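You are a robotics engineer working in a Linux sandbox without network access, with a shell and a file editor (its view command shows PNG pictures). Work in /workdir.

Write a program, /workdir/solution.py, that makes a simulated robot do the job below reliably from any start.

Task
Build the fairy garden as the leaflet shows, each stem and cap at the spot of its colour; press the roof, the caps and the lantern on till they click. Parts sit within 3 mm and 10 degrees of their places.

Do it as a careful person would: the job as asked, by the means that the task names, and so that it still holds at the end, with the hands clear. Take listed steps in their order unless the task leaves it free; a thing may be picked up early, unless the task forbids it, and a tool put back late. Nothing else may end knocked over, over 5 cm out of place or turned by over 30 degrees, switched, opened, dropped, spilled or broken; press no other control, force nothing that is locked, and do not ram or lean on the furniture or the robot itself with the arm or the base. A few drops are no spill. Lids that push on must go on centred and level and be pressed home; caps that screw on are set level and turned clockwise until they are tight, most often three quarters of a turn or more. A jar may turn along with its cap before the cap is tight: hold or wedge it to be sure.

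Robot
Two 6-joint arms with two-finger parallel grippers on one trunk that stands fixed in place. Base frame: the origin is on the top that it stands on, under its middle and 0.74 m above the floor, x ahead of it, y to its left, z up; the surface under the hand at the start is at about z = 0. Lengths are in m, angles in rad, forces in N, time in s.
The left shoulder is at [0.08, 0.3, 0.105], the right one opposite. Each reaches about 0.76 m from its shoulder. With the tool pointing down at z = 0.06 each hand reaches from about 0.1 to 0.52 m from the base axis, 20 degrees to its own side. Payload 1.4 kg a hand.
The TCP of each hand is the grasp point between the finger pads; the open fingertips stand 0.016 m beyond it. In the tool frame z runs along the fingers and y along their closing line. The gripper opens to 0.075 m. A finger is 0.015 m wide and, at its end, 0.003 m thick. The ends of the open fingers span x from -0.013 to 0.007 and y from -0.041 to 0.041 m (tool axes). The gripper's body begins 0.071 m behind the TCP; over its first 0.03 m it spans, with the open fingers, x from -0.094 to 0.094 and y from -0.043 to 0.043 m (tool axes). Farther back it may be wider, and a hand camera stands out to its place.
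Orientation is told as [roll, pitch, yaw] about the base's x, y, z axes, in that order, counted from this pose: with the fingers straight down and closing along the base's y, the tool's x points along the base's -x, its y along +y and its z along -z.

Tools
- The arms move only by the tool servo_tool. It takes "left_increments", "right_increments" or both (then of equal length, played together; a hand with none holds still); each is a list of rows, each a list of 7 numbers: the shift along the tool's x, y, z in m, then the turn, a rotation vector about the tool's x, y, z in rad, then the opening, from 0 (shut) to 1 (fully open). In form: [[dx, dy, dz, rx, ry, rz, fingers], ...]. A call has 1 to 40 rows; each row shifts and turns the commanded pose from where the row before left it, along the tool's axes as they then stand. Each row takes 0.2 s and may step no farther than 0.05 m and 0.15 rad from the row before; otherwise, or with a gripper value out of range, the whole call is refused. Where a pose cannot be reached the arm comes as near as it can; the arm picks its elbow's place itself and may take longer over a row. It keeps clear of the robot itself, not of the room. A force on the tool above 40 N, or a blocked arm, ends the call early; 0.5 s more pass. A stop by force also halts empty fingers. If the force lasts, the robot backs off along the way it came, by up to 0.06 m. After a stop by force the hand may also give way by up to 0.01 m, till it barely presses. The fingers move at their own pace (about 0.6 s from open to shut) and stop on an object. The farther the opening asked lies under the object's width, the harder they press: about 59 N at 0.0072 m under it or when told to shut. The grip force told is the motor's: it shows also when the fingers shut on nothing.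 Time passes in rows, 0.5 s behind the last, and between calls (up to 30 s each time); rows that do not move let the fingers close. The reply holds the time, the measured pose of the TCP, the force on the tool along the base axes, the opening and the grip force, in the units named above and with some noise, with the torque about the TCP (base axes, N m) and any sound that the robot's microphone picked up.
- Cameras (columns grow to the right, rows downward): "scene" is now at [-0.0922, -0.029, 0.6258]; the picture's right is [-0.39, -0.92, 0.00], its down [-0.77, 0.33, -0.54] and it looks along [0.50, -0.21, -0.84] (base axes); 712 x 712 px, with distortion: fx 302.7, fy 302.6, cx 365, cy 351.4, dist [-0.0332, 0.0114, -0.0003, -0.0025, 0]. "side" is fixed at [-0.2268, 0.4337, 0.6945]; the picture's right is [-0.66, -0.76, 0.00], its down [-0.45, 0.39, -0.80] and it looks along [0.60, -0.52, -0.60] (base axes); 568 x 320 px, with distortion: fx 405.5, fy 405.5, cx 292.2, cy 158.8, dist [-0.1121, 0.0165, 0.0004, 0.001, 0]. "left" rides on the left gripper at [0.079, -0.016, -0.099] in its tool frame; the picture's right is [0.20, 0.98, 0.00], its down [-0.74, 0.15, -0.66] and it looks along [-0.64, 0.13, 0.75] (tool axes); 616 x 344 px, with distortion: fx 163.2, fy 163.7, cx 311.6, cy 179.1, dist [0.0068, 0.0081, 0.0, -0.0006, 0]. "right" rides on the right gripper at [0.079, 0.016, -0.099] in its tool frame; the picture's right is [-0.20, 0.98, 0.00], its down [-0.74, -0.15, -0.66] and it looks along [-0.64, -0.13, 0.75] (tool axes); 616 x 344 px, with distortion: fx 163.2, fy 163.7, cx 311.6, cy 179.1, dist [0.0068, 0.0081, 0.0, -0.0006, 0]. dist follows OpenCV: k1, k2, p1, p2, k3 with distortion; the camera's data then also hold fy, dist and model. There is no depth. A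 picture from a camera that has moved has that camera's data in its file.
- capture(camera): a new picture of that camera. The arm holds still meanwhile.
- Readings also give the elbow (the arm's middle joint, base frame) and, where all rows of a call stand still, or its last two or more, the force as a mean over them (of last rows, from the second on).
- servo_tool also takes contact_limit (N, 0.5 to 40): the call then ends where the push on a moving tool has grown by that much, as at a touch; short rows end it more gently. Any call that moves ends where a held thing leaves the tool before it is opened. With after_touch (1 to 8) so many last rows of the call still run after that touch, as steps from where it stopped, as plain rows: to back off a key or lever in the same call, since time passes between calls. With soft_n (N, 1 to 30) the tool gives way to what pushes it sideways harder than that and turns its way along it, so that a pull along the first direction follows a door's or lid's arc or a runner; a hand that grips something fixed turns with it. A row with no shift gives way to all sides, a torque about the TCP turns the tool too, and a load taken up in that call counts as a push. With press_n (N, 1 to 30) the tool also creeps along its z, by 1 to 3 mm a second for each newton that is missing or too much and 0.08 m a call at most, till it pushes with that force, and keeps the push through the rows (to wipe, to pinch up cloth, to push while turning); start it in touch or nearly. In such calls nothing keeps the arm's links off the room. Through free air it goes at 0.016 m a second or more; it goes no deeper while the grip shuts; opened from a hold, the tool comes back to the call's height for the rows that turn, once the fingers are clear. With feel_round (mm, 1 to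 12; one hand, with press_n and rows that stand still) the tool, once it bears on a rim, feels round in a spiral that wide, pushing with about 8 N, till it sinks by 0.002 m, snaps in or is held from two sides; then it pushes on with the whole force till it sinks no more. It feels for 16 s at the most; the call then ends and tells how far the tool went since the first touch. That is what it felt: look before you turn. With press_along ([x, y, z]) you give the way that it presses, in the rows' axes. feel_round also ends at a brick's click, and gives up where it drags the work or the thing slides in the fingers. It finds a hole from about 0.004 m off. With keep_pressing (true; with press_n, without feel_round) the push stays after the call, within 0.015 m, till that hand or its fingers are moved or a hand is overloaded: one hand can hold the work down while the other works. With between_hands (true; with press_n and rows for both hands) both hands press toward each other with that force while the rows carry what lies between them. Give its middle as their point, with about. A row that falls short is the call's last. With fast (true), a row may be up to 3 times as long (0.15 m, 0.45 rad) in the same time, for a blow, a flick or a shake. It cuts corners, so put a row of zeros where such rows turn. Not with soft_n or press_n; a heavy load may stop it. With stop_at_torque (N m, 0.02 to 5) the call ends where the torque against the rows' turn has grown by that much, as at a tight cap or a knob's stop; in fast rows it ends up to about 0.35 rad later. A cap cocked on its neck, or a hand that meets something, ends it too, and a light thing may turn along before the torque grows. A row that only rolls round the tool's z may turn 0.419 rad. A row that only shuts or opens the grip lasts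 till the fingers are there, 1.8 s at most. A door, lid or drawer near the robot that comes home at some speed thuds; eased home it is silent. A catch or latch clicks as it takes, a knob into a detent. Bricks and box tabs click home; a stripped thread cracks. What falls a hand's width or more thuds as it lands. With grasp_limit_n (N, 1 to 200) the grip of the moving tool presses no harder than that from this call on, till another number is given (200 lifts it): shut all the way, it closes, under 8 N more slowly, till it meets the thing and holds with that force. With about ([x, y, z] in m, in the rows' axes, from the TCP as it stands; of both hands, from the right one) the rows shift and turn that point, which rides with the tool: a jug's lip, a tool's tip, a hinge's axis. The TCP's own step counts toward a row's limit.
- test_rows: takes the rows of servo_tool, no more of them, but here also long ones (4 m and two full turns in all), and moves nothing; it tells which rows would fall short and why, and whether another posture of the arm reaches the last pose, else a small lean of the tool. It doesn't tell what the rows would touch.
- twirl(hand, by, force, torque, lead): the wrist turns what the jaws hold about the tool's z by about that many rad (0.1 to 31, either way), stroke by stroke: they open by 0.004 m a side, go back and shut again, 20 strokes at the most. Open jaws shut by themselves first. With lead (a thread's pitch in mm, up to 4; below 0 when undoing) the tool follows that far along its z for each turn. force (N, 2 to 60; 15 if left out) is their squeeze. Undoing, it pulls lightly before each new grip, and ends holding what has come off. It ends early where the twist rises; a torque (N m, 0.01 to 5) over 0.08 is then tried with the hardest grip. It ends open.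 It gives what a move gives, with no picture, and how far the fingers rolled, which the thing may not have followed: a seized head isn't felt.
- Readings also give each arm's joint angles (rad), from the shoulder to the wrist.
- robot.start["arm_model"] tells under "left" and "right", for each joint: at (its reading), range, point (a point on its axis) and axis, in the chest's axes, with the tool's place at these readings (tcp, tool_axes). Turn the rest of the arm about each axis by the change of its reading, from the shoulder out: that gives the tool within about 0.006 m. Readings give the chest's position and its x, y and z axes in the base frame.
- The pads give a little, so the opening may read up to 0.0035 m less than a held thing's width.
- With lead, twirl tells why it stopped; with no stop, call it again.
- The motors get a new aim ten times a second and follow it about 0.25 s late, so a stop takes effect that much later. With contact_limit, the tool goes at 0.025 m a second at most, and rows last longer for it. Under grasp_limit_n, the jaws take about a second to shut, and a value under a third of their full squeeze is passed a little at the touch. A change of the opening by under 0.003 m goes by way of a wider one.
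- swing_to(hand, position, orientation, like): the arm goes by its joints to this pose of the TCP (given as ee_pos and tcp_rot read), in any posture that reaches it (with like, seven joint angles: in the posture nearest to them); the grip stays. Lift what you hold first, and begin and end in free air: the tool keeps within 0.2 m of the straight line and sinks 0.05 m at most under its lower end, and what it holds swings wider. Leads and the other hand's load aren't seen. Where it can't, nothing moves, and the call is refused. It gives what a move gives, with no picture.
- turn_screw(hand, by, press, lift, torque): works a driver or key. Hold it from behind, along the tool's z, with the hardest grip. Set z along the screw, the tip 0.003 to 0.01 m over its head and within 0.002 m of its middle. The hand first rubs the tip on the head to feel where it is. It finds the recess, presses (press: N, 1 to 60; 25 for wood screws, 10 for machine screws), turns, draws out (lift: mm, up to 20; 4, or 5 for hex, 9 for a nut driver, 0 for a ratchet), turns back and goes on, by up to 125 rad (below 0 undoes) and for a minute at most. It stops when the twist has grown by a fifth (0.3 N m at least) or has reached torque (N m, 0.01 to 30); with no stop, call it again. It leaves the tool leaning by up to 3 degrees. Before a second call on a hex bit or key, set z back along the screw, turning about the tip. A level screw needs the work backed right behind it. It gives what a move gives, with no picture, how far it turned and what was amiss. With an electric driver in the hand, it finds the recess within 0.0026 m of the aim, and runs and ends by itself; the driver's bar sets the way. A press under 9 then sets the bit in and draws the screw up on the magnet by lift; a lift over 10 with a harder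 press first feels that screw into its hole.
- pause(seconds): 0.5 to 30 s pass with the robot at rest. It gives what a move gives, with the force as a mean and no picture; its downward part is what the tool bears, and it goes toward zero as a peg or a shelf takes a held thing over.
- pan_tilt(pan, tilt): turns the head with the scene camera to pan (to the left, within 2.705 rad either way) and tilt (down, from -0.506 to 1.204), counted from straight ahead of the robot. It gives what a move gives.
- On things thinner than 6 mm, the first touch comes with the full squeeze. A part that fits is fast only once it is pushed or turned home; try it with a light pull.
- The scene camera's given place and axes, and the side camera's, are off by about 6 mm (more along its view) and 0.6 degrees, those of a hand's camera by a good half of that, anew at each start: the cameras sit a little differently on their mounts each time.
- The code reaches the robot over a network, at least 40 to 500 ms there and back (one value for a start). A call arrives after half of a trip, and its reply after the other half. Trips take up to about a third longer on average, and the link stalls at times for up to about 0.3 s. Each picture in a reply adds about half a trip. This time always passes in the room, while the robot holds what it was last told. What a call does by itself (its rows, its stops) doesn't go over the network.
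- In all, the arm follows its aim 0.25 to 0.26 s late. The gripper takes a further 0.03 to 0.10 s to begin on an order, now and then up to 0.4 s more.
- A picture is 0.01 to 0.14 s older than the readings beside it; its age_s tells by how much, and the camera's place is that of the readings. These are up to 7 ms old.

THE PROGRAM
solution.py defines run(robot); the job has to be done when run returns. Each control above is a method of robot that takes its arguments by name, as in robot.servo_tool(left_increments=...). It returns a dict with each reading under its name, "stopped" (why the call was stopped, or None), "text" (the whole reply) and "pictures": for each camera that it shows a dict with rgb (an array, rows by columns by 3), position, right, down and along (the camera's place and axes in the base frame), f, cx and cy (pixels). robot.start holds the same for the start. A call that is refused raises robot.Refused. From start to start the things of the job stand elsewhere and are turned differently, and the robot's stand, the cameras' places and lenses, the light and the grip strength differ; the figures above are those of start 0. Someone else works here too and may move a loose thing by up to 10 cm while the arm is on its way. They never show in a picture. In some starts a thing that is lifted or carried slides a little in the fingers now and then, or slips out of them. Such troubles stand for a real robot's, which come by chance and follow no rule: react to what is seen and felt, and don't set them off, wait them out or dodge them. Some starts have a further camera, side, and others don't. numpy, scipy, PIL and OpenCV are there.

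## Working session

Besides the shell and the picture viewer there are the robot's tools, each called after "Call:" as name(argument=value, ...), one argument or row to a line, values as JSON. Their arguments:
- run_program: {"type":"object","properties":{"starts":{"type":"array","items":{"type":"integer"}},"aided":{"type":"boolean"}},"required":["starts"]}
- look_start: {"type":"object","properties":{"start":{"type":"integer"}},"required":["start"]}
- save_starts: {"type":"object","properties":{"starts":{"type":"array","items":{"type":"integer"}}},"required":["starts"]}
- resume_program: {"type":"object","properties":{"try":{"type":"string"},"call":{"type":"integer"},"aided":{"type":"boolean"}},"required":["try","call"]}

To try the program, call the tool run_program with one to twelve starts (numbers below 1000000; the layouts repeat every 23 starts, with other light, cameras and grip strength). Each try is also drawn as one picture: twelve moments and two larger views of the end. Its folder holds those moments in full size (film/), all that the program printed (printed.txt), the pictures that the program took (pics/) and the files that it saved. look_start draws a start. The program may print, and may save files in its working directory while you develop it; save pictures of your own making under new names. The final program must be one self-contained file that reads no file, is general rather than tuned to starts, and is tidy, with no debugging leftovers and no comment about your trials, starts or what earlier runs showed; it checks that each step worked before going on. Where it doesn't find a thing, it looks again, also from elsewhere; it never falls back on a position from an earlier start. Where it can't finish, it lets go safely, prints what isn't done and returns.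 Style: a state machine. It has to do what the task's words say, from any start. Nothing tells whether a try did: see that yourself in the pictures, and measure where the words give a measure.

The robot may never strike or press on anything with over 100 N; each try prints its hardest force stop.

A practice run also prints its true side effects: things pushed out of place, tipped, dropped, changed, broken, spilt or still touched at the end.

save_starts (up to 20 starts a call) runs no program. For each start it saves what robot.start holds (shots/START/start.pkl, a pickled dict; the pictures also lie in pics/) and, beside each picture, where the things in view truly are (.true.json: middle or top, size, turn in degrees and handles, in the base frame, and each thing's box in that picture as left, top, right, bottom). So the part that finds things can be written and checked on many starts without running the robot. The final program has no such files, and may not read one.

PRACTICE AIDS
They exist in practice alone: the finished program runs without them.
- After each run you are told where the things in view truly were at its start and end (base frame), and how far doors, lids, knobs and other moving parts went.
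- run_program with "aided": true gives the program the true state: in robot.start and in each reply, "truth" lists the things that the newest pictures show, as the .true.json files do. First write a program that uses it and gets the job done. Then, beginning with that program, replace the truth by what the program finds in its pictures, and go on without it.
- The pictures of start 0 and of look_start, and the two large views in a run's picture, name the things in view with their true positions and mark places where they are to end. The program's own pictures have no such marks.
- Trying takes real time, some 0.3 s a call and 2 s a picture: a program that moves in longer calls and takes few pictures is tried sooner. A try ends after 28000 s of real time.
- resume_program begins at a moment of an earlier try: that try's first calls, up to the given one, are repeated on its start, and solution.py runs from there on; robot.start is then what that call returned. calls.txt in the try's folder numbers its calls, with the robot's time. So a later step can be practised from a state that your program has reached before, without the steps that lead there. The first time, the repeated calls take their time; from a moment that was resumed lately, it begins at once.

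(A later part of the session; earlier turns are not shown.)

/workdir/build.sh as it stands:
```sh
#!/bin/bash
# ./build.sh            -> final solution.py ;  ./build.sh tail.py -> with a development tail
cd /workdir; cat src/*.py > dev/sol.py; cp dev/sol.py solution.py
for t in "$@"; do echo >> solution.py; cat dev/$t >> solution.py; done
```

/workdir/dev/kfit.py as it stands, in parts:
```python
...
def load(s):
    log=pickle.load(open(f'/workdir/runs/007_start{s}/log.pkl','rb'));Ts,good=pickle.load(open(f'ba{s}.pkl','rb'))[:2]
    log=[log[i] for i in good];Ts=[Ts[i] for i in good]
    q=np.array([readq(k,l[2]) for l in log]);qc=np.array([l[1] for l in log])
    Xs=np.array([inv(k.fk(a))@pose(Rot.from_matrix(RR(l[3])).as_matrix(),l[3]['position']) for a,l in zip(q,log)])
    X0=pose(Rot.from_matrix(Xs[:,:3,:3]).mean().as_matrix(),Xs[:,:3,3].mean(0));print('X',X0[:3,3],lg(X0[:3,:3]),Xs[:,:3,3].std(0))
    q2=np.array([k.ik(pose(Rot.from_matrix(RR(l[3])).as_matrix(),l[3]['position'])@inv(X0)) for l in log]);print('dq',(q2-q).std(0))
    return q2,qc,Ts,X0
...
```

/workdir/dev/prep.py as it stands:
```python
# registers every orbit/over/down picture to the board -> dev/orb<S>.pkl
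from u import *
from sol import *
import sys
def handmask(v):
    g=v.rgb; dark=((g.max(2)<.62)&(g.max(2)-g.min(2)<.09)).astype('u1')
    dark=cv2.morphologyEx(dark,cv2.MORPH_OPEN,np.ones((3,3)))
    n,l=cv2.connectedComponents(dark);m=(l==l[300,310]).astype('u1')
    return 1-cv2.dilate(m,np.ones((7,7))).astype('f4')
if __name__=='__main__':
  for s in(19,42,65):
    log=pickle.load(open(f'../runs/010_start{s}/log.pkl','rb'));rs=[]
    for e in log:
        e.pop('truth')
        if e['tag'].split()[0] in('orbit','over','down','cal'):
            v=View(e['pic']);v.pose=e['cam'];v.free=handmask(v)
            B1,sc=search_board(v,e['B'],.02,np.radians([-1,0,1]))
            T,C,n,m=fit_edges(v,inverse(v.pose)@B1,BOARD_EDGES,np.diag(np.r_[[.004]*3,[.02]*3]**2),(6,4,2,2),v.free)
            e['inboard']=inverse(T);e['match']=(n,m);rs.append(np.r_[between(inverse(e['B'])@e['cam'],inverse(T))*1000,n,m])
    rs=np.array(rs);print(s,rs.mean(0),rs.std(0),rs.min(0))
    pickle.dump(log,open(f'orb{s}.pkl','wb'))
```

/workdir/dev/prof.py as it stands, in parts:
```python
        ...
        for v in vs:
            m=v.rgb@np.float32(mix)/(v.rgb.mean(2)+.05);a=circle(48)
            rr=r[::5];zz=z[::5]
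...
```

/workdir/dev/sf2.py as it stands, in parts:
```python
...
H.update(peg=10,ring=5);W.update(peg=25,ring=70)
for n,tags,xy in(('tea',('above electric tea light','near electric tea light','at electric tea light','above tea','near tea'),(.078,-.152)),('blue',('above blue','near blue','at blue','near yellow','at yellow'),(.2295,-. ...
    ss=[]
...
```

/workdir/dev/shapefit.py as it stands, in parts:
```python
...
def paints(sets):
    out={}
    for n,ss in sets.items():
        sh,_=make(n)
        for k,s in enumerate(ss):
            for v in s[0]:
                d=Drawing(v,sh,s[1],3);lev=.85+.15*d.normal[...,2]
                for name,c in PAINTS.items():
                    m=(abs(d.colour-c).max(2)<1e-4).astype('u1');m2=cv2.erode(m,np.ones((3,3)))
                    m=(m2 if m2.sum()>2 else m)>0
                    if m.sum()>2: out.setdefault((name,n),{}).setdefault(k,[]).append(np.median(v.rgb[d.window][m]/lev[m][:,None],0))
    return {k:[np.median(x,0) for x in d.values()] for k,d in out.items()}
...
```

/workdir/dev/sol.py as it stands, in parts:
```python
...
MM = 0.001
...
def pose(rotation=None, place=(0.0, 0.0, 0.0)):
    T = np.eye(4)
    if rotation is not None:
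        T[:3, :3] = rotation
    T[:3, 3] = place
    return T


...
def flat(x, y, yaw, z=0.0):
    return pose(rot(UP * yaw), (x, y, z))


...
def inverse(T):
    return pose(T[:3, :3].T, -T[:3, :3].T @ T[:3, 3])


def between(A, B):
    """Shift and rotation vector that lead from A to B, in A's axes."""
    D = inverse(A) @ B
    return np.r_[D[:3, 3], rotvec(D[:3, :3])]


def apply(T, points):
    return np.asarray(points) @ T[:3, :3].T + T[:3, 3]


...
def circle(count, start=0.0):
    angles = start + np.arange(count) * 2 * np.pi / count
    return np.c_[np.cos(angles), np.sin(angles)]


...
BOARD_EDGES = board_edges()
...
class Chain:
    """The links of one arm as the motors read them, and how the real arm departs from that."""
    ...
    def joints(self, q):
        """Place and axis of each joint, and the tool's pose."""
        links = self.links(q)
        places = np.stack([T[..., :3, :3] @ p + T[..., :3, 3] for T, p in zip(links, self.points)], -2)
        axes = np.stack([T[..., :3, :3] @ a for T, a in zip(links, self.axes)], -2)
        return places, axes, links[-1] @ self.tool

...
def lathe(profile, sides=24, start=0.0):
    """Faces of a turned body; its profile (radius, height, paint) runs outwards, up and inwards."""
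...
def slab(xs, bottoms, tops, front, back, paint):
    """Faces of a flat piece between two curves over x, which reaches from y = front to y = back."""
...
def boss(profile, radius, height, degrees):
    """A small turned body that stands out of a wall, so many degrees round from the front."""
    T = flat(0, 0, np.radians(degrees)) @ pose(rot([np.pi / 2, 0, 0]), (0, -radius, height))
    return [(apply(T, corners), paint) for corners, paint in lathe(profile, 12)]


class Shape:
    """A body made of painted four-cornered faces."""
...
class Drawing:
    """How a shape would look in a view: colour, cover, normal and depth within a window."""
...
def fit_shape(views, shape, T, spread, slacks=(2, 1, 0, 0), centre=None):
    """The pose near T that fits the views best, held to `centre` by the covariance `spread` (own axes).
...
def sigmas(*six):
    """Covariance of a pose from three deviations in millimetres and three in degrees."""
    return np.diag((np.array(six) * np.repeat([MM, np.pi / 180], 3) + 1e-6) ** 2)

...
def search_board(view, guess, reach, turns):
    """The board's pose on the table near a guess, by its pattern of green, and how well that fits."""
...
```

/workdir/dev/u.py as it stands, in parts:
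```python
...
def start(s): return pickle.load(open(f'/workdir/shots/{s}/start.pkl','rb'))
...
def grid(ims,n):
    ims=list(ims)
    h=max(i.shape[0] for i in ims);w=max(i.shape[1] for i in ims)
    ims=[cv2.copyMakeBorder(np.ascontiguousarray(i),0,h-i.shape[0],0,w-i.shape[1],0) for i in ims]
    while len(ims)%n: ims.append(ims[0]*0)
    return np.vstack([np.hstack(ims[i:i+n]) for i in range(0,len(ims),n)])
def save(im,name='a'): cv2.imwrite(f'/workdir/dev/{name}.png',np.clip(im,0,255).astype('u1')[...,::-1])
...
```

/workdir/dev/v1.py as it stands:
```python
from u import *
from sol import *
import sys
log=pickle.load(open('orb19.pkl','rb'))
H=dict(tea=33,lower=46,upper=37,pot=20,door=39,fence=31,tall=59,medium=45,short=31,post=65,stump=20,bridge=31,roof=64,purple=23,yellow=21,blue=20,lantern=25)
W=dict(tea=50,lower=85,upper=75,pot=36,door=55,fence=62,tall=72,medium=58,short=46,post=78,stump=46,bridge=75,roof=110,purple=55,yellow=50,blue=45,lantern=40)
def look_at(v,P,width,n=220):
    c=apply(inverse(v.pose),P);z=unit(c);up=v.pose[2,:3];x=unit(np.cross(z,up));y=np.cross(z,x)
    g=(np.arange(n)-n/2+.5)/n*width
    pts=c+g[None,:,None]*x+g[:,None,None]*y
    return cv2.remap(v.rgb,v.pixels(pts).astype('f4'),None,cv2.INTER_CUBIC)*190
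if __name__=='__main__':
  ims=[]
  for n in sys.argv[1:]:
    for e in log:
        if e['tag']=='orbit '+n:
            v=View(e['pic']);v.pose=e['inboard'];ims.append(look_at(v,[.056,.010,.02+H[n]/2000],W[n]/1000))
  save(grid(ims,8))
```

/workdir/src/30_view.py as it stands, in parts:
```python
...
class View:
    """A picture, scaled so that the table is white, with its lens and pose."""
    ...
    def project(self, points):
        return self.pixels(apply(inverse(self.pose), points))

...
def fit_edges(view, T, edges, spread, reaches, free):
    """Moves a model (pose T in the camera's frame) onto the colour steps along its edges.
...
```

```bash
cd /workdir/dev && sed -i "s/d=Drawing(v,sh,s\[1\],3);lev/d=Drawing(v,sh,s[1],3)\n                if d.cover is None: continue\n                lev/" shapefit.py && sed -i "s/(.2295,-.631))):/(.2295,-.631)),('yellow',('above yellow','near yellow','at yellow'),(.27,-.555)),('purple',('above purple','near purple','at purple'),(.318,-.5))):/" sf2.py; export OMP_NUM_THREADS=1 OPENBLAS_NUM_THREADS=1; python3 sf2.py | sed 's/np.float32//g'
```

```text
[ 0.0776 -0.1524 -0.0007] 0.58300716
[ 0.0771 -0.1526 -0.0003] 0.57787454
[ 0.0767 -0.1522 -0.0003] 0.6018421
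tea [(0.61), (0.61), (0.63)] r=16.84 h=15.73 fr=2.01 fw=3.68 fz=22.53? fw2=1.82
[ 0.226  -0.6359 -0.0011] 0.55086523
[ 0.2258 -0.637  -0.0011] 0.5503881
blue [(0.57), (0.59)] r=13.64 h=12.17
[ 0.2718 -0.5563 -0.0008] 0.6662975
[ 0.2712 -0.5572 -0.0007] 0.64487374
yellow [(0.68), (0.66)] r=16.67 h=15.11?!
[ 0.3206 -0.4997 -0.0001] 0.71569186
[ 0.3197 -0.5007 -0.0001] 0.7002433
purple [(0.72), (0.71)] r=19.47 h=17.64?!
peg [(0.44), (0.53), (0.51)] r=2.66 h=9.98 c=1.15 rt=0.03?!
[array([0.0521, 0.056 , 0.02  ]), array([ 0.108, -0.006,  0.02 ]), array([-0.1179, -0.03  ,  0.02  ])]
ring [(0.68)] ro=21.58 h=5.77 c=0.74 ri=17.61 w=7.49 th=4.46 y=27.62
[-0.0751  0.0361  0.02  ]
roof [(0.69), (0.68)] h=56.24 z0=8.84?! r0=37.84?! r1=41.30 z1=13.63! r1b=39.74 r2=35.26 r3=28.86! z4=34.63! rs=9.34 z5=39.30
purple [(0.74), (0.74)] r=20.20 h=15.18
yellow [(0.68), (0.67)] r=17.39 h=13.02
('blue', 'blue') [0.36 0.58 0.92] [0.38 0.6  0.94]
('flame', 'tea') [1.08 0.93 0.63] [0.99 0.85 0.59] [0.96 0.82 0.56]
('purple', 'purple') [0.57 0.41 0.79] [0.57 0.41 0.8 ]
('ring', 'ring') [0.59 0.61 0.62]
('ringin', 'ring') [0.26 0.33 0.27]
('wax', 'tea') [1.02 1.05 1.1 ] [1.02 1.05 1.11] [0.99 1.01 1.07]
('yellow', 'yellow') [1.1  0.93 0.33] [1.11 0.94 0.35]
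```

View /workdir/dev/a.png

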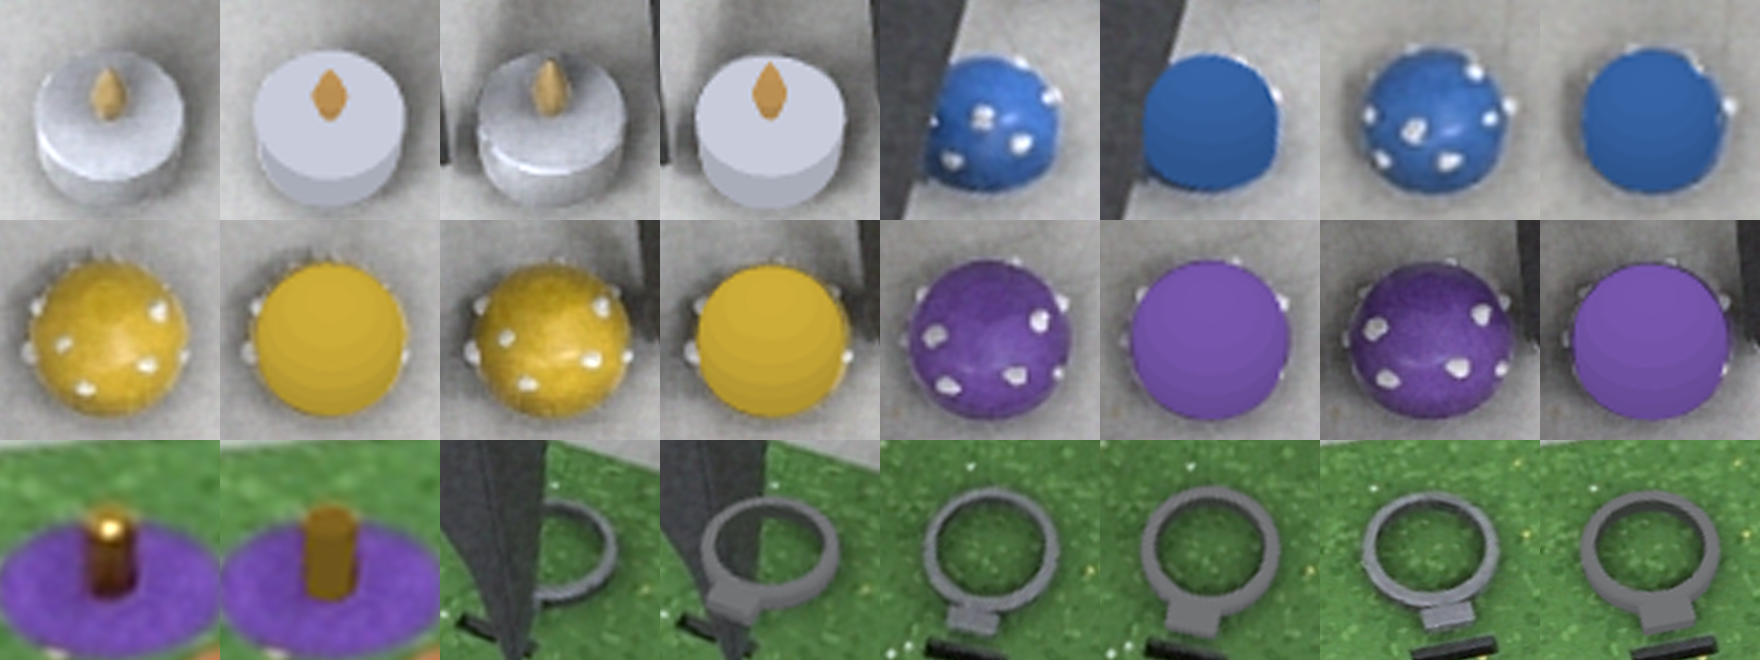

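```bash
cd /workdir/dev && cat > fing.py <<'E'
from t_fit import *
log=pickle.load(open('orb19.pkl','rb'))
sh=[e for e in log if e['tag'].startswith('show')]
LV=[]
for e in sh:
    v=View(e['pic']);v.pose=e['cam']
    B1,sc=search_board(v,e['B'],.04,np.radians(np.arange(-6,7)))
    T=inverse(v.pose)@B1
    for k in range(3): T,C,n,m=fit_edges(v,T,BOARD_EDGES,np.diag(np.r_[[.02]*3,[.08]*3]**2),(8,4,2,2),v.free)
    v.pose=inverse(e['tool'])@e['B']@inverse(T);LV.append((v,e));print(e['tag'],n,m,v.pose[:3,3],e['opening'])
pickle.dump([(v.pose,e) for v,e in LV],open('lv.pkl','wb'))
ims=[]
for i in(8,9,0):
    v,e=LV[i];y=np.sign(v.pose[1,3])*e['opening']/2
    x=np.linspace(-.11,.04,600);z=np.linspace(-.17,.03,800)
    P=np.stack(np.broadcast_arrays(x[None],y,z[:,None]),-1)
    im=(cv2.remap(v.rgb,v.project(P).astype('f4'),None,cv2.INTER_CUBIC).clip(0,2)**.7*230).clip(0,255).astype('u1')
    for k in range(0,801,40):
        for j in range(0,601,40): cv2.circle(im,(j,k),3 if (j,k)==(440,680) else 1,(255,0,0),-1)
    ims.append(im)
save(grid(ims,3))
E
python3 fing.py
```

```text
show fence 583 609 [-0.0452  0.0486  0.0269] 0.0433
show fence 583 609 [-0.0141  0.0473  0.0626] 0.0433
show stump 582 611 [-0.0446  0.0565  0.033 ] 0.027
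show stump 560 605 [0.0159 0.0516 0.0583] 0.027
show purple 586 609 [-0.0512  0.055   0.0183] 0.0411
show purple 584 608 [-0.0188  0.0497  0.0558] 0.0411
show yellow 580 608 [-0.054   0.056   0.0235] 0.034
show yellow 582 608 [-0.0193  0.0529  0.0621] 0.034
show blue 585 612 [-0.0522  0.0478  0.0351] 0.0
show blue 582 612 [-0.0067  0.0432  0.0676] 0.0
show lantern 584 611 [-0.0442  0.0487  0.0435] 0.0185
show lantern 588 611 [-0.002   0.0446  0.0735] 0.0185
```

View /workdir/dev/a.png

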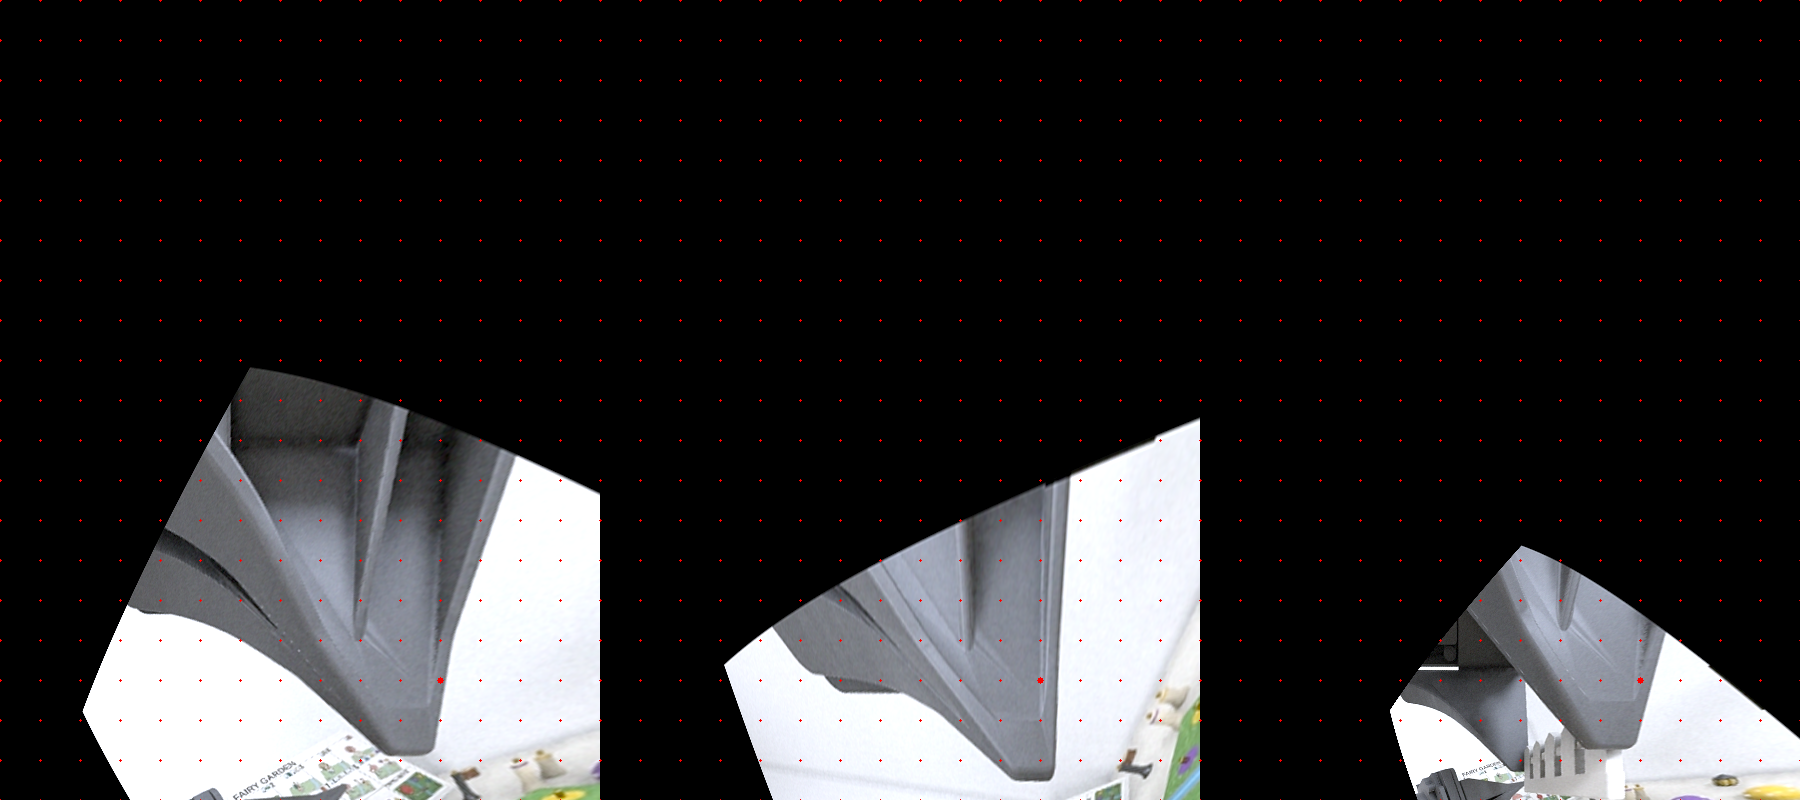

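```bash
cd /workdir/dev && sed -i "s/inverse(e\['tool'\])@e\['B'\]/inverse(e['tool'])@log[6]['B']/" fing.py && cat >> fing.py <<'E'
ims=[im[400:] for im in ims]
l9,_=pickle.load(open('../runs/009_start19/log.pkl','rb'))
for i,s in((9,-1),(9,1),(13,-1)):
    e=l9[i];v=View(e['pic']);v.pose=inverse(e['tool'])@e['cam'];print(v.pose[:3,3],e['opening']);y=s*e['opening']/2
    P=np.stack(np.broadcast_arrays(x[None],y,z[:,None]),-1)
    im=(cv2.remap(v.rgb,v.project(P).astype('f4'),None,cv2.INTER_CUBIC).clip(0,2)**.7*260).clip(0,255).astype('u1')
    for k in range(0,801,40):
        for j in range(0,601,40): cv2.circle(im,(j,k),3 if (j,k)==(440,680) else 1,(255,0,0),-1)
    ims.append(im[200:])
save(grid(ims,3))
E
python3 fing.py | tail -3
```

```text
[ 0.0828  0.0177 -0.1079] 0.075
[ 0.0828  0.0177 -0.1079] 0.075
[ 0.0828  0.0177 -0.1079] 0.015
```

View /workdir/dev/a.png

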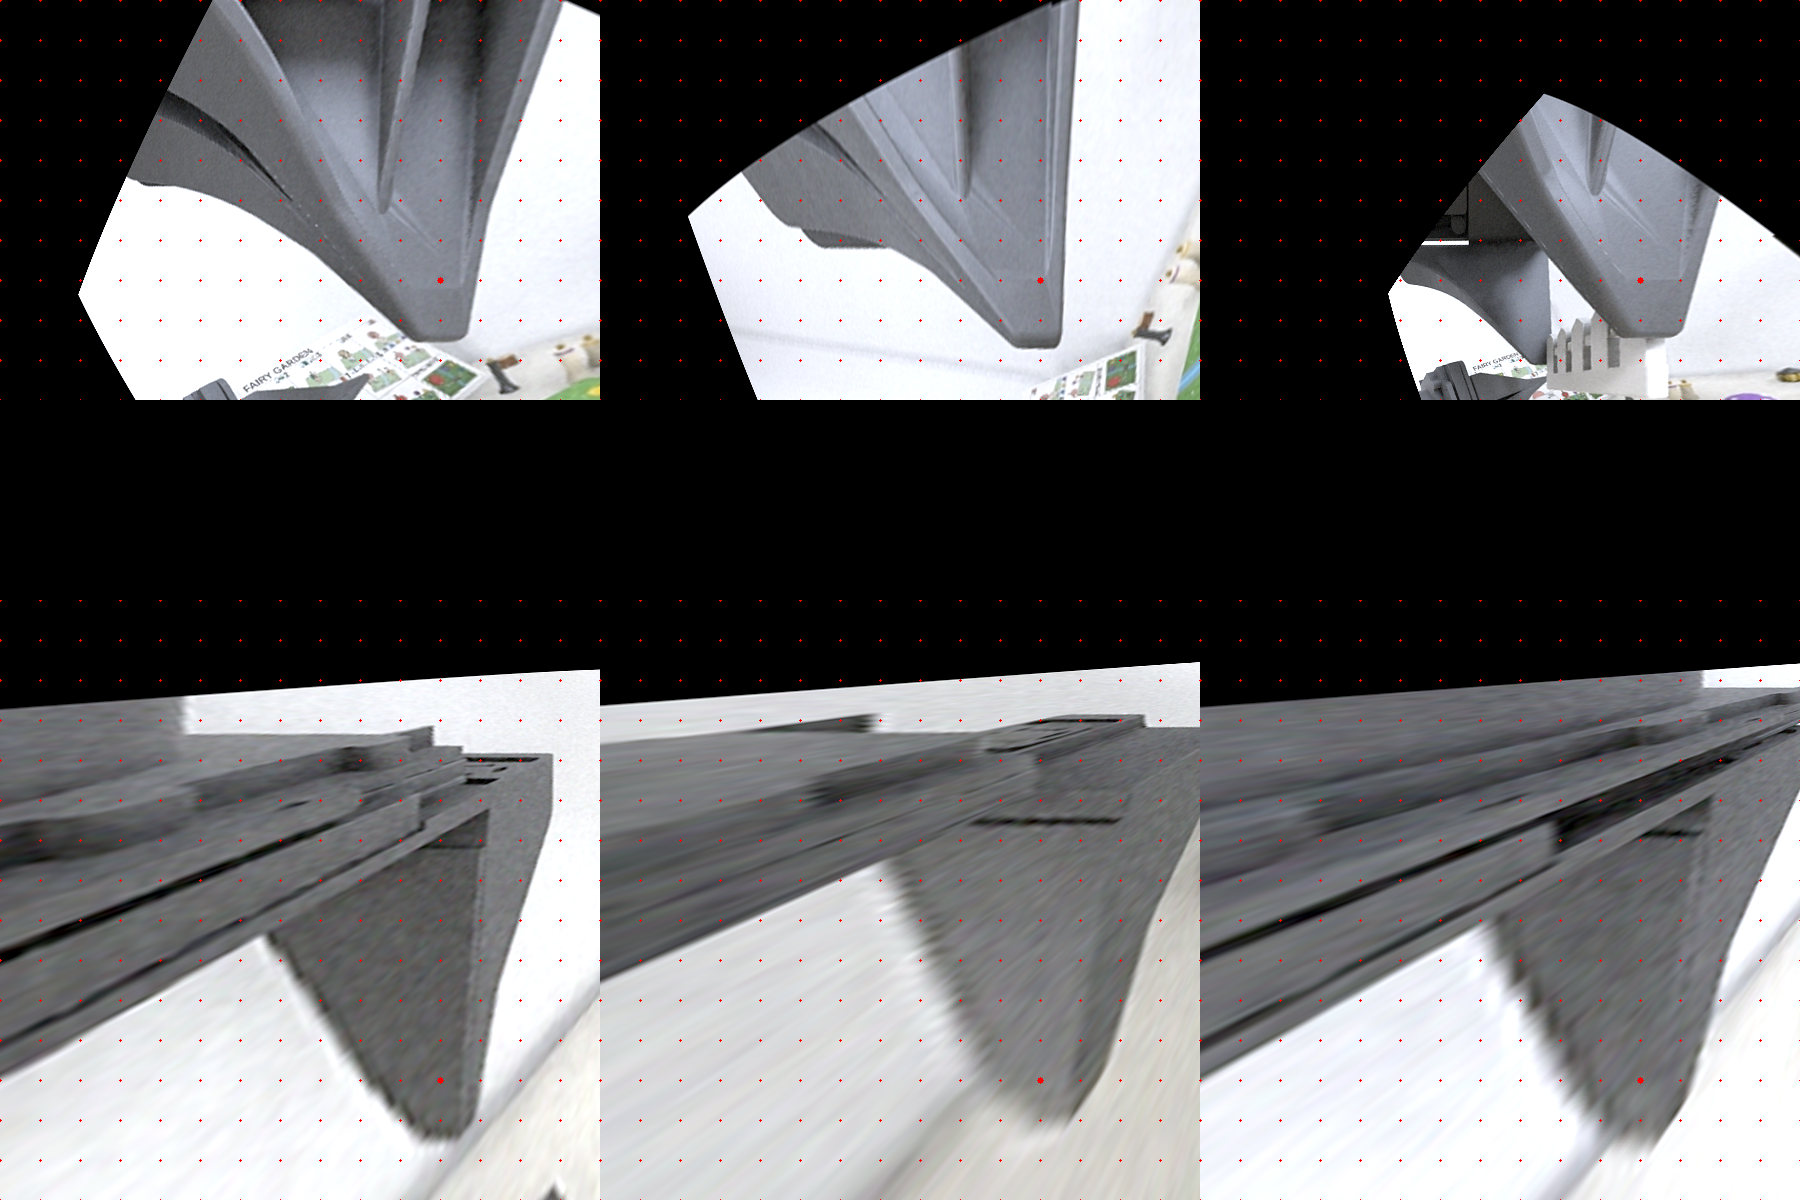

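```bash
cd /workdir/dev && cat > fing2.py <<'E'
from t_fit import *
l9,_=pickle.load(open('../runs/009_start19/log.pkl','rb'));ims=[]
y=np.linspace(-.09,.09,720);z=np.linspace(-.13,.03,640)
for i in(9,15):
    e=l9[i];v=View(e['pic']);v.pose=inverse(e['tool'])@e['cam']
    P=np.stack(np.broadcast_arrays(.007,y[None],z[:,None]),-1)
    im=(cv2.remap(v.rgb,v.project(P).astype('f4'),None,cv2.INTER_CUBIC).clip(0,2)**.7*260).clip(0,255).astype('u1')
    for k in range(0,641,40):
        for j in range(0,721,40): cv2.circle(im,(j,k),3 if (j,k)==(360,520) else 1,(255,0,0),-1)
    ims.append(im)
# whole arm from the other hand's camera, rectified on the arm's plane
for s,cam in((0,'left'),(14,'side')):
    st=start(s);v=View(st['pictures'][cam]);x=np.linspace(-.1,.62,720);z=np.linspace(.55,-.05,600)
    P=np.stack(np.broadcast_arrays(x[None],-.296,z[:,None]),-1)
    im=(cv2.remap(v.rgb,v.project(P).astype('f4'),None,cv2.INTER_CUBIC).clip(0,2)**.7*230).clip(0,255).astype('u1')
    c=Chain('right',st['arm_model']['right']['range']);pl,ax,T=c.joints(np.delete(st['right_joint angles'],2))
    for p in list(pl)+[T[:3,3]]: cv2.circle(im,(int((p[0]+.1)*1000),int((.55-p[2])*1000)),4,(0,255,0),-1)
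    for k in range(0,601,50):
        for j in range(0,721,50): cv2.circle(im,(j,k),1,(255,0,0),-1)
    ims.append(im)
save(grid(ims,2))
E
python3 fing2.py
```

```text
(no output)
```

View /workdir/dev/a.png

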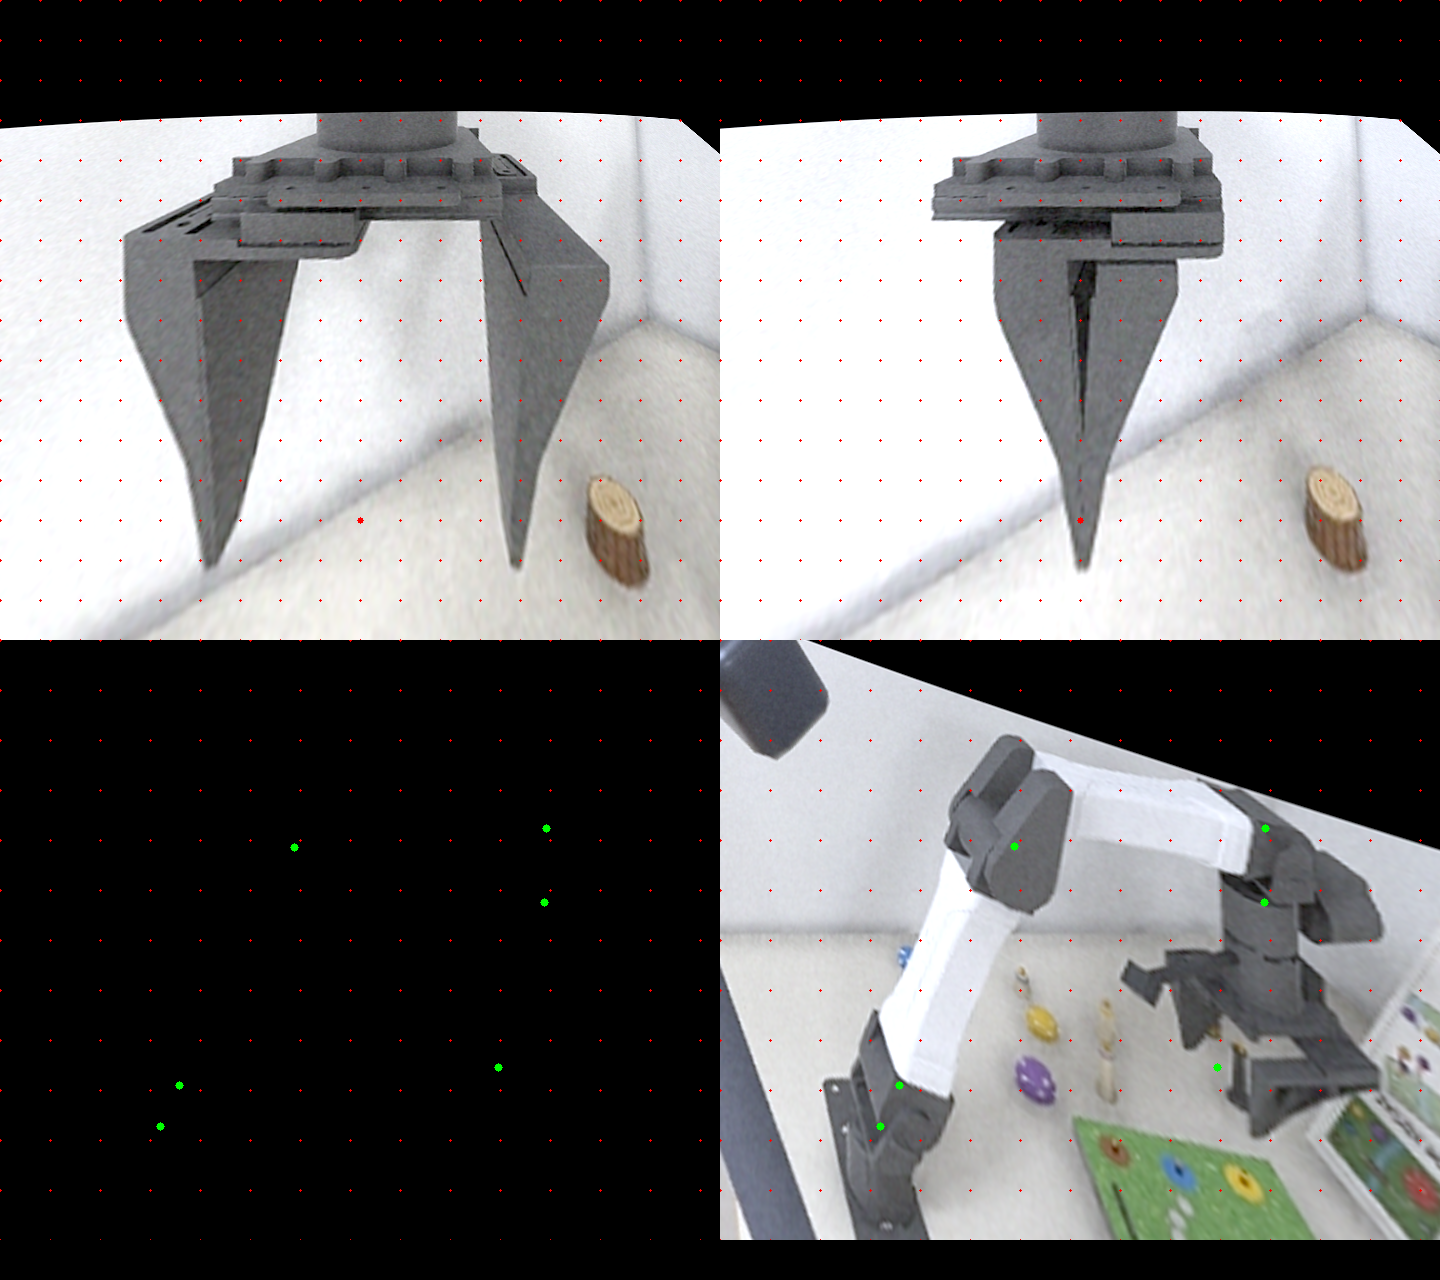

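```bash
cd /workdir
cat > src/32_paints.py <<'E'

# Colours as they look beside the table, which counts as (1, 1, 1).
PAINTS = {
    "cream": (1.0, 0.97, 0.86), "cream inside": (0.57, 0.54, 0.45), "pink": (0.96, 0.78, 0.8),
    "pink inside": (0.51, 0.39, 0.38), "clay": (0.83, 0.48, 0.27), "clay inside": (0.4, 0.19, 0.08),
    "frame": (0.45, 0.34, 0.24), "pane": (0.74, 0.63, 0.3), "brass": (0.68, 0.53, 0.18), "stone": (0.57, 0.57, 0.58),
    "teal": (0.23, 0.57, 0.59), "white": (1.02, 1.04, 1.1), "flame": (1.03, 0.88, 0.6), "iron": (0.28, 0.29, 0.32),
    "bark": (0.45, 0.32, 0.22), "sawn": (0.96, 0.84, 0.66), "wood": (0.62, 0.46, 0.34), "rail": (0.5, 0.37, 0.27),
    "red": (0.89, 0.35, 0.34), "purple": (0.63, 0.46, 0.9), "yellow": (1.09, 0.92, 0.32), "blue": (0.33, 0.56, 0.9),
    "hole": (0.2, 0.18, 0.15), "finger": (0.33, 0.33, 0.35)}

E
cat > src/36_kit.py <<'E'

# ---------------------------------------------------------------- the kit

BORE = [(0, 0, None), (3.6, 0, "hole")]


def painted(paint, *profile):
    return [(radius, height, paint) for radius, height in profile]


def peg(foot, length=7):
    return painted("brass", (3, foot + length - 1), (2, foot + length), (0, foot + length))


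def windows(radius, height, *degrees):
    profile = [(6, 0, None), (6, 0.8, "frame"), (4.7, 0.8, "frame"), (0, 0.8, "pane")]
    return [face for angle in degrees for face in boss(profile, radius, height, angle)]


def door_shape():
    across, up = circle(20)[10::-1].T * 11.9
    return Shape(slab(across, 0, 27 + up, -2.3, 2.3, "teal"), boss([(1.9, 0, None), (0, 0.6, "brass")], 2.3, 21, 0))


def tea_light_shape():
    return Shape(lathe(painted("white", (0, 0), (16, 0), (17, 1), (17, 15), (16, 16), (2, 16))
                       + painted("flame", (3.7, 22.5), (2, 29), (0, 33))))


def lower_storey_shape():
    wall = lathe(painted("cream", (22.1, 0), (25.5, 0), (27.8, 8), (27.6, 20), (27.3, 28), (25.8, 46), (22.1, 46))
                 + painted("cream inside", (22.1, 28), (22.1, 20), (22.1, 0)), 32)
    middles = np.array([corners.mean(0) for corners, _ in wall])
    doorway = (middles[:, 1] < 0) & (np.hypot(middles[:, 0], np.maximum(middles[:, 2] - 17, 0)) < 9.5)
    return Shape([face for face, gap in zip(wall, doorway) if not gap], windows(26.8, 28, -70, 70))


def upper_storey_shape():
    return Shape(lathe(painted("pink inside", (17, 0), (20.5, 0), (21, 7))
                       + painted("pink", (25.7, 7), (23.8, 22), (23.3, 37), (17, 37))
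                       + painted("pink inside", (17, 0)), 32), windows(23.4, 24, 0, 120, 240))


def roof_shape():
    return Shape(lathe(painted("cream", (0, 0), (16.4, 0), (16.4, 8))
                       + painted("red", (38, 8), (41.2, 13), (39.8, 17), (35.3, 24), (29, 30), (20, 34.7), (9.2, 39.3))
                       + painted("stone", (9.2, 56), (3, 56)) + peg(56, 8), 32))


def chimney_pot_shape():
    return Shape(lathe(BORE + painted("clay", (8.3, 0), (8.3, 3), (7.4, 4), (7, 15), (8.3, 16), (8.3, 20), (5.5, 20))
                       + painted("clay inside", (5.5, 12), (0, 12)), 16))


def stem_shape(top, colour):
    return Shape(lathe(BORE + painted("cream", (9.3, 0), (11, 4), (7.3, 14), (7.2, top - 5.6))
                       + painted(colour, (7.2, top - 2.2)) + painted("cream", (6.8, top), (3, top)) + peg(top), 16))


def lamp_post_shape():
    return Shape(lathe(BORE + painted("iron", (11.3, 0), (11.3, 2.7), (6.9, 9.5), (5.5, 16), (5.3, 54), (6.7, 56),
                                      (6.7, 58), (3, 58)) + peg(58), 16))


def cap_shape(radius, colour):
    dome = circle(20)[:6] * (radius, 0.75 * radius) + (0, 8)
    return Shape(lathe(BORE + painted(colour, (radius - 1, 0), (radius, 1), *dome)))


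def lantern_shape():
    body = lathe(BORE + painted("iron", (9.8, 0), (9.8, 3), (9.4, 3)) + painted("pane", (9.4, 16))
                 + painted("iron", (11.2, 16), (11.2, 18), (1.3, 26.4), (0, 26.4)), 6)
    bar = slab([8.8, 10.2], 3, 16, -0.5, 0.5, "iron")
    return Shape(body + [(apply(flat(0, 0, np.radians(angle)), corners), paint)
                         for angle in range(30, 360, 60) for corners, paint in bar])


def stump_shape():
    return Shape(lathe(BORE + painted("bark", (14.9, 0), (13.2, 6.5), (12.7, 20), (11.9, 20)) + painted("sawn", (0, 20))))


def bridge_shape():
    def arch(x):
        return 19.9 - 7.8 * (x / 28) ** 2

    x = np.linspace(-27.8, 27.8, 11)
    deck = slab(x, arch(x) - 1.8, arch(x), -10, 10, "wood")
    feet = slab([-28, -18], 0, 11, -10, 10, "stone") + slab([18, 28], 0, 11, -10, 10, "stone")
    rails = []
    for y in (-9.1, 9.1):
        rails += slab(x, arch(x) + 9.2, arch(x) + 10.8, y - 0.8, y + 0.8, "rail")
        for post in range(-26, 27, 13):
            rails += slab([post - 0.8, post + 0.8], arch(post), arch(post) + 9.2, y - 0.8, y + 0.8, "rail")
    return Shape(deck + feet, rails)


def fence_shape():
    faces = []
    for x in np.arange(-2, 3) * 9.45:
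        faces += slab([x - 2.8, x, x + 2.8], 0, [28.3, 31.2, 28.3], -2.3, 2.3, "white")
    for x in np.arange(-2, 2) * 9.45:
        faces += slab([x + 2.8, x + 6.65], 0, 8, -2.3, 2.3, "white") + slab([x + 2.8, x + 6.65], 19, 22, -1, 1, "white")
    return Shape(faces)


# Sections of a finger, from root to tip: z, least and most x, and the inner and outer face's y.
FINGER = np.array([(-68, -90, 8, 3, 22), (-53, -60, 8, 2, 21.5), (-38, -46, 7.5, 1, 14.8), (-15, -32, 7, 0, 5.8),
                   (0, -20, 6.5, 0, 3.6), (13, -8, 6, 0, 1.8), (15.5, -4.5, 4.5, 0, 1.3)])


def finger_faces(opening, sections=FINGER):
    faces = []
    for side in (-1, 1):
        cuts = [np.array([(x, side * (opening / 2 / MM + y), z) for x, y in
                          ((back, inner), (front, inner), (front, outer), (back, outer))])[::side]
                for z, back, front, inner, outer in sections]
        faces += [(np.array([a[i - 1], a[i], b[i], b[i - 1]]), "finger") for a, b in zip(cuts, cuts[1:]) for i in range(4)]
    return faces

E
./build.sh; cd dev; cat > t_hand.py <<'E'
from u import *
from sol import *
import sol
from shapefit import inner,model
sol.PAINTS.update(PAINTS)
sets=[]
for s in(19,42,65):
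    log=pickle.load(open(f'orb{s}.pkl','rb'));vs=[]
    for e in log[:7]+[e for e in log if e['tag'].startswith('orbit')][40:60:4]:
        v=View(e['pic']);v.pose=np.eye(4);vs.append(v)
    h=log[6]['hand'];sets.append([vs,h])
    sh=Shape(finger_faces(.075,FINGER[1:]))
    for sub in(vs[:7],vs[7:]):
        for v in sub: v.depth[235:]=0
        T,q,C=fit_shape(sub,sh,h,sigmas(2,2,2,.5,.5,.5),(2,1,1,0,0,0));print(s,between(h,T)*1000,q,np.sqrt(np.diag(C))*1000,inverse(h)[:3,3])
ims=[]
for vs,h in sets:
    v=vs[1];d=Drawing(v,sh,h,5);w=v.rgb.copy();w[d.window]=.5*w[d.window]+.5*(d.cover[...,None]*[1,0,0]+(1-d.cover[...,None])*w[d.window]);ims.append(cv2.resize(w[::-1,::-1][90:210,190:420]*190,None,fx=4,fy=4,interpolation=cv2.INTER_CUBIC))
save(grid(ims,2))
E
python3 t_hand.py
```

```text
19 [ 2.0956  0.9776 -2.9047  9.7433  3.558   6.6627] 0.8535027 [0.0647 0.044  0.0852 1.0275 1.5567 1.752 ] [ 0.0828  0.0177 -0.1082]
19 [ 2.1365  0.8369 -2.9105  7.4018  4.0631  1.9222] 0.86082274 [0.077  0.0482 0.0989 1.1267 1.8605 1.9137] [ 0.0828  0.0177 -0.1082]
42 [ 2.357   0.9262 -3.5859  8.3741 -5.1472 -4.3194] 0.88361126 [0.0665 0.0484 0.0977 1.0375 1.6859 2.0748] [ 0.0862  0.0185 -0.1011]
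42 [  2.3142   0.7185  -3.3686   6.9142  -3.6588 -10.509 ] 0.88880527 [0.0782 0.0476 0.1118 1.0408 1.9676 2.042 ] [ 0.0862  0.0185 -0.1011]
65 [ 2.2205  0.5741 -3.1026  9.4633 -0.871   2.8775] 0.9136165 [0.0577 0.0424 0.0856 0.9252 1.3741 1.7533] [ 0.0811  0.0184 -0.1005]
65 [ 2.215   0.3636 -2.9926  6.6059 -0.7603 -4.3408] 0.91794956 [0.0674 0.0427 0.1008 0.9536 1.6283 1.771 ] [ 0.0811  0.0184 -0.1005]
```

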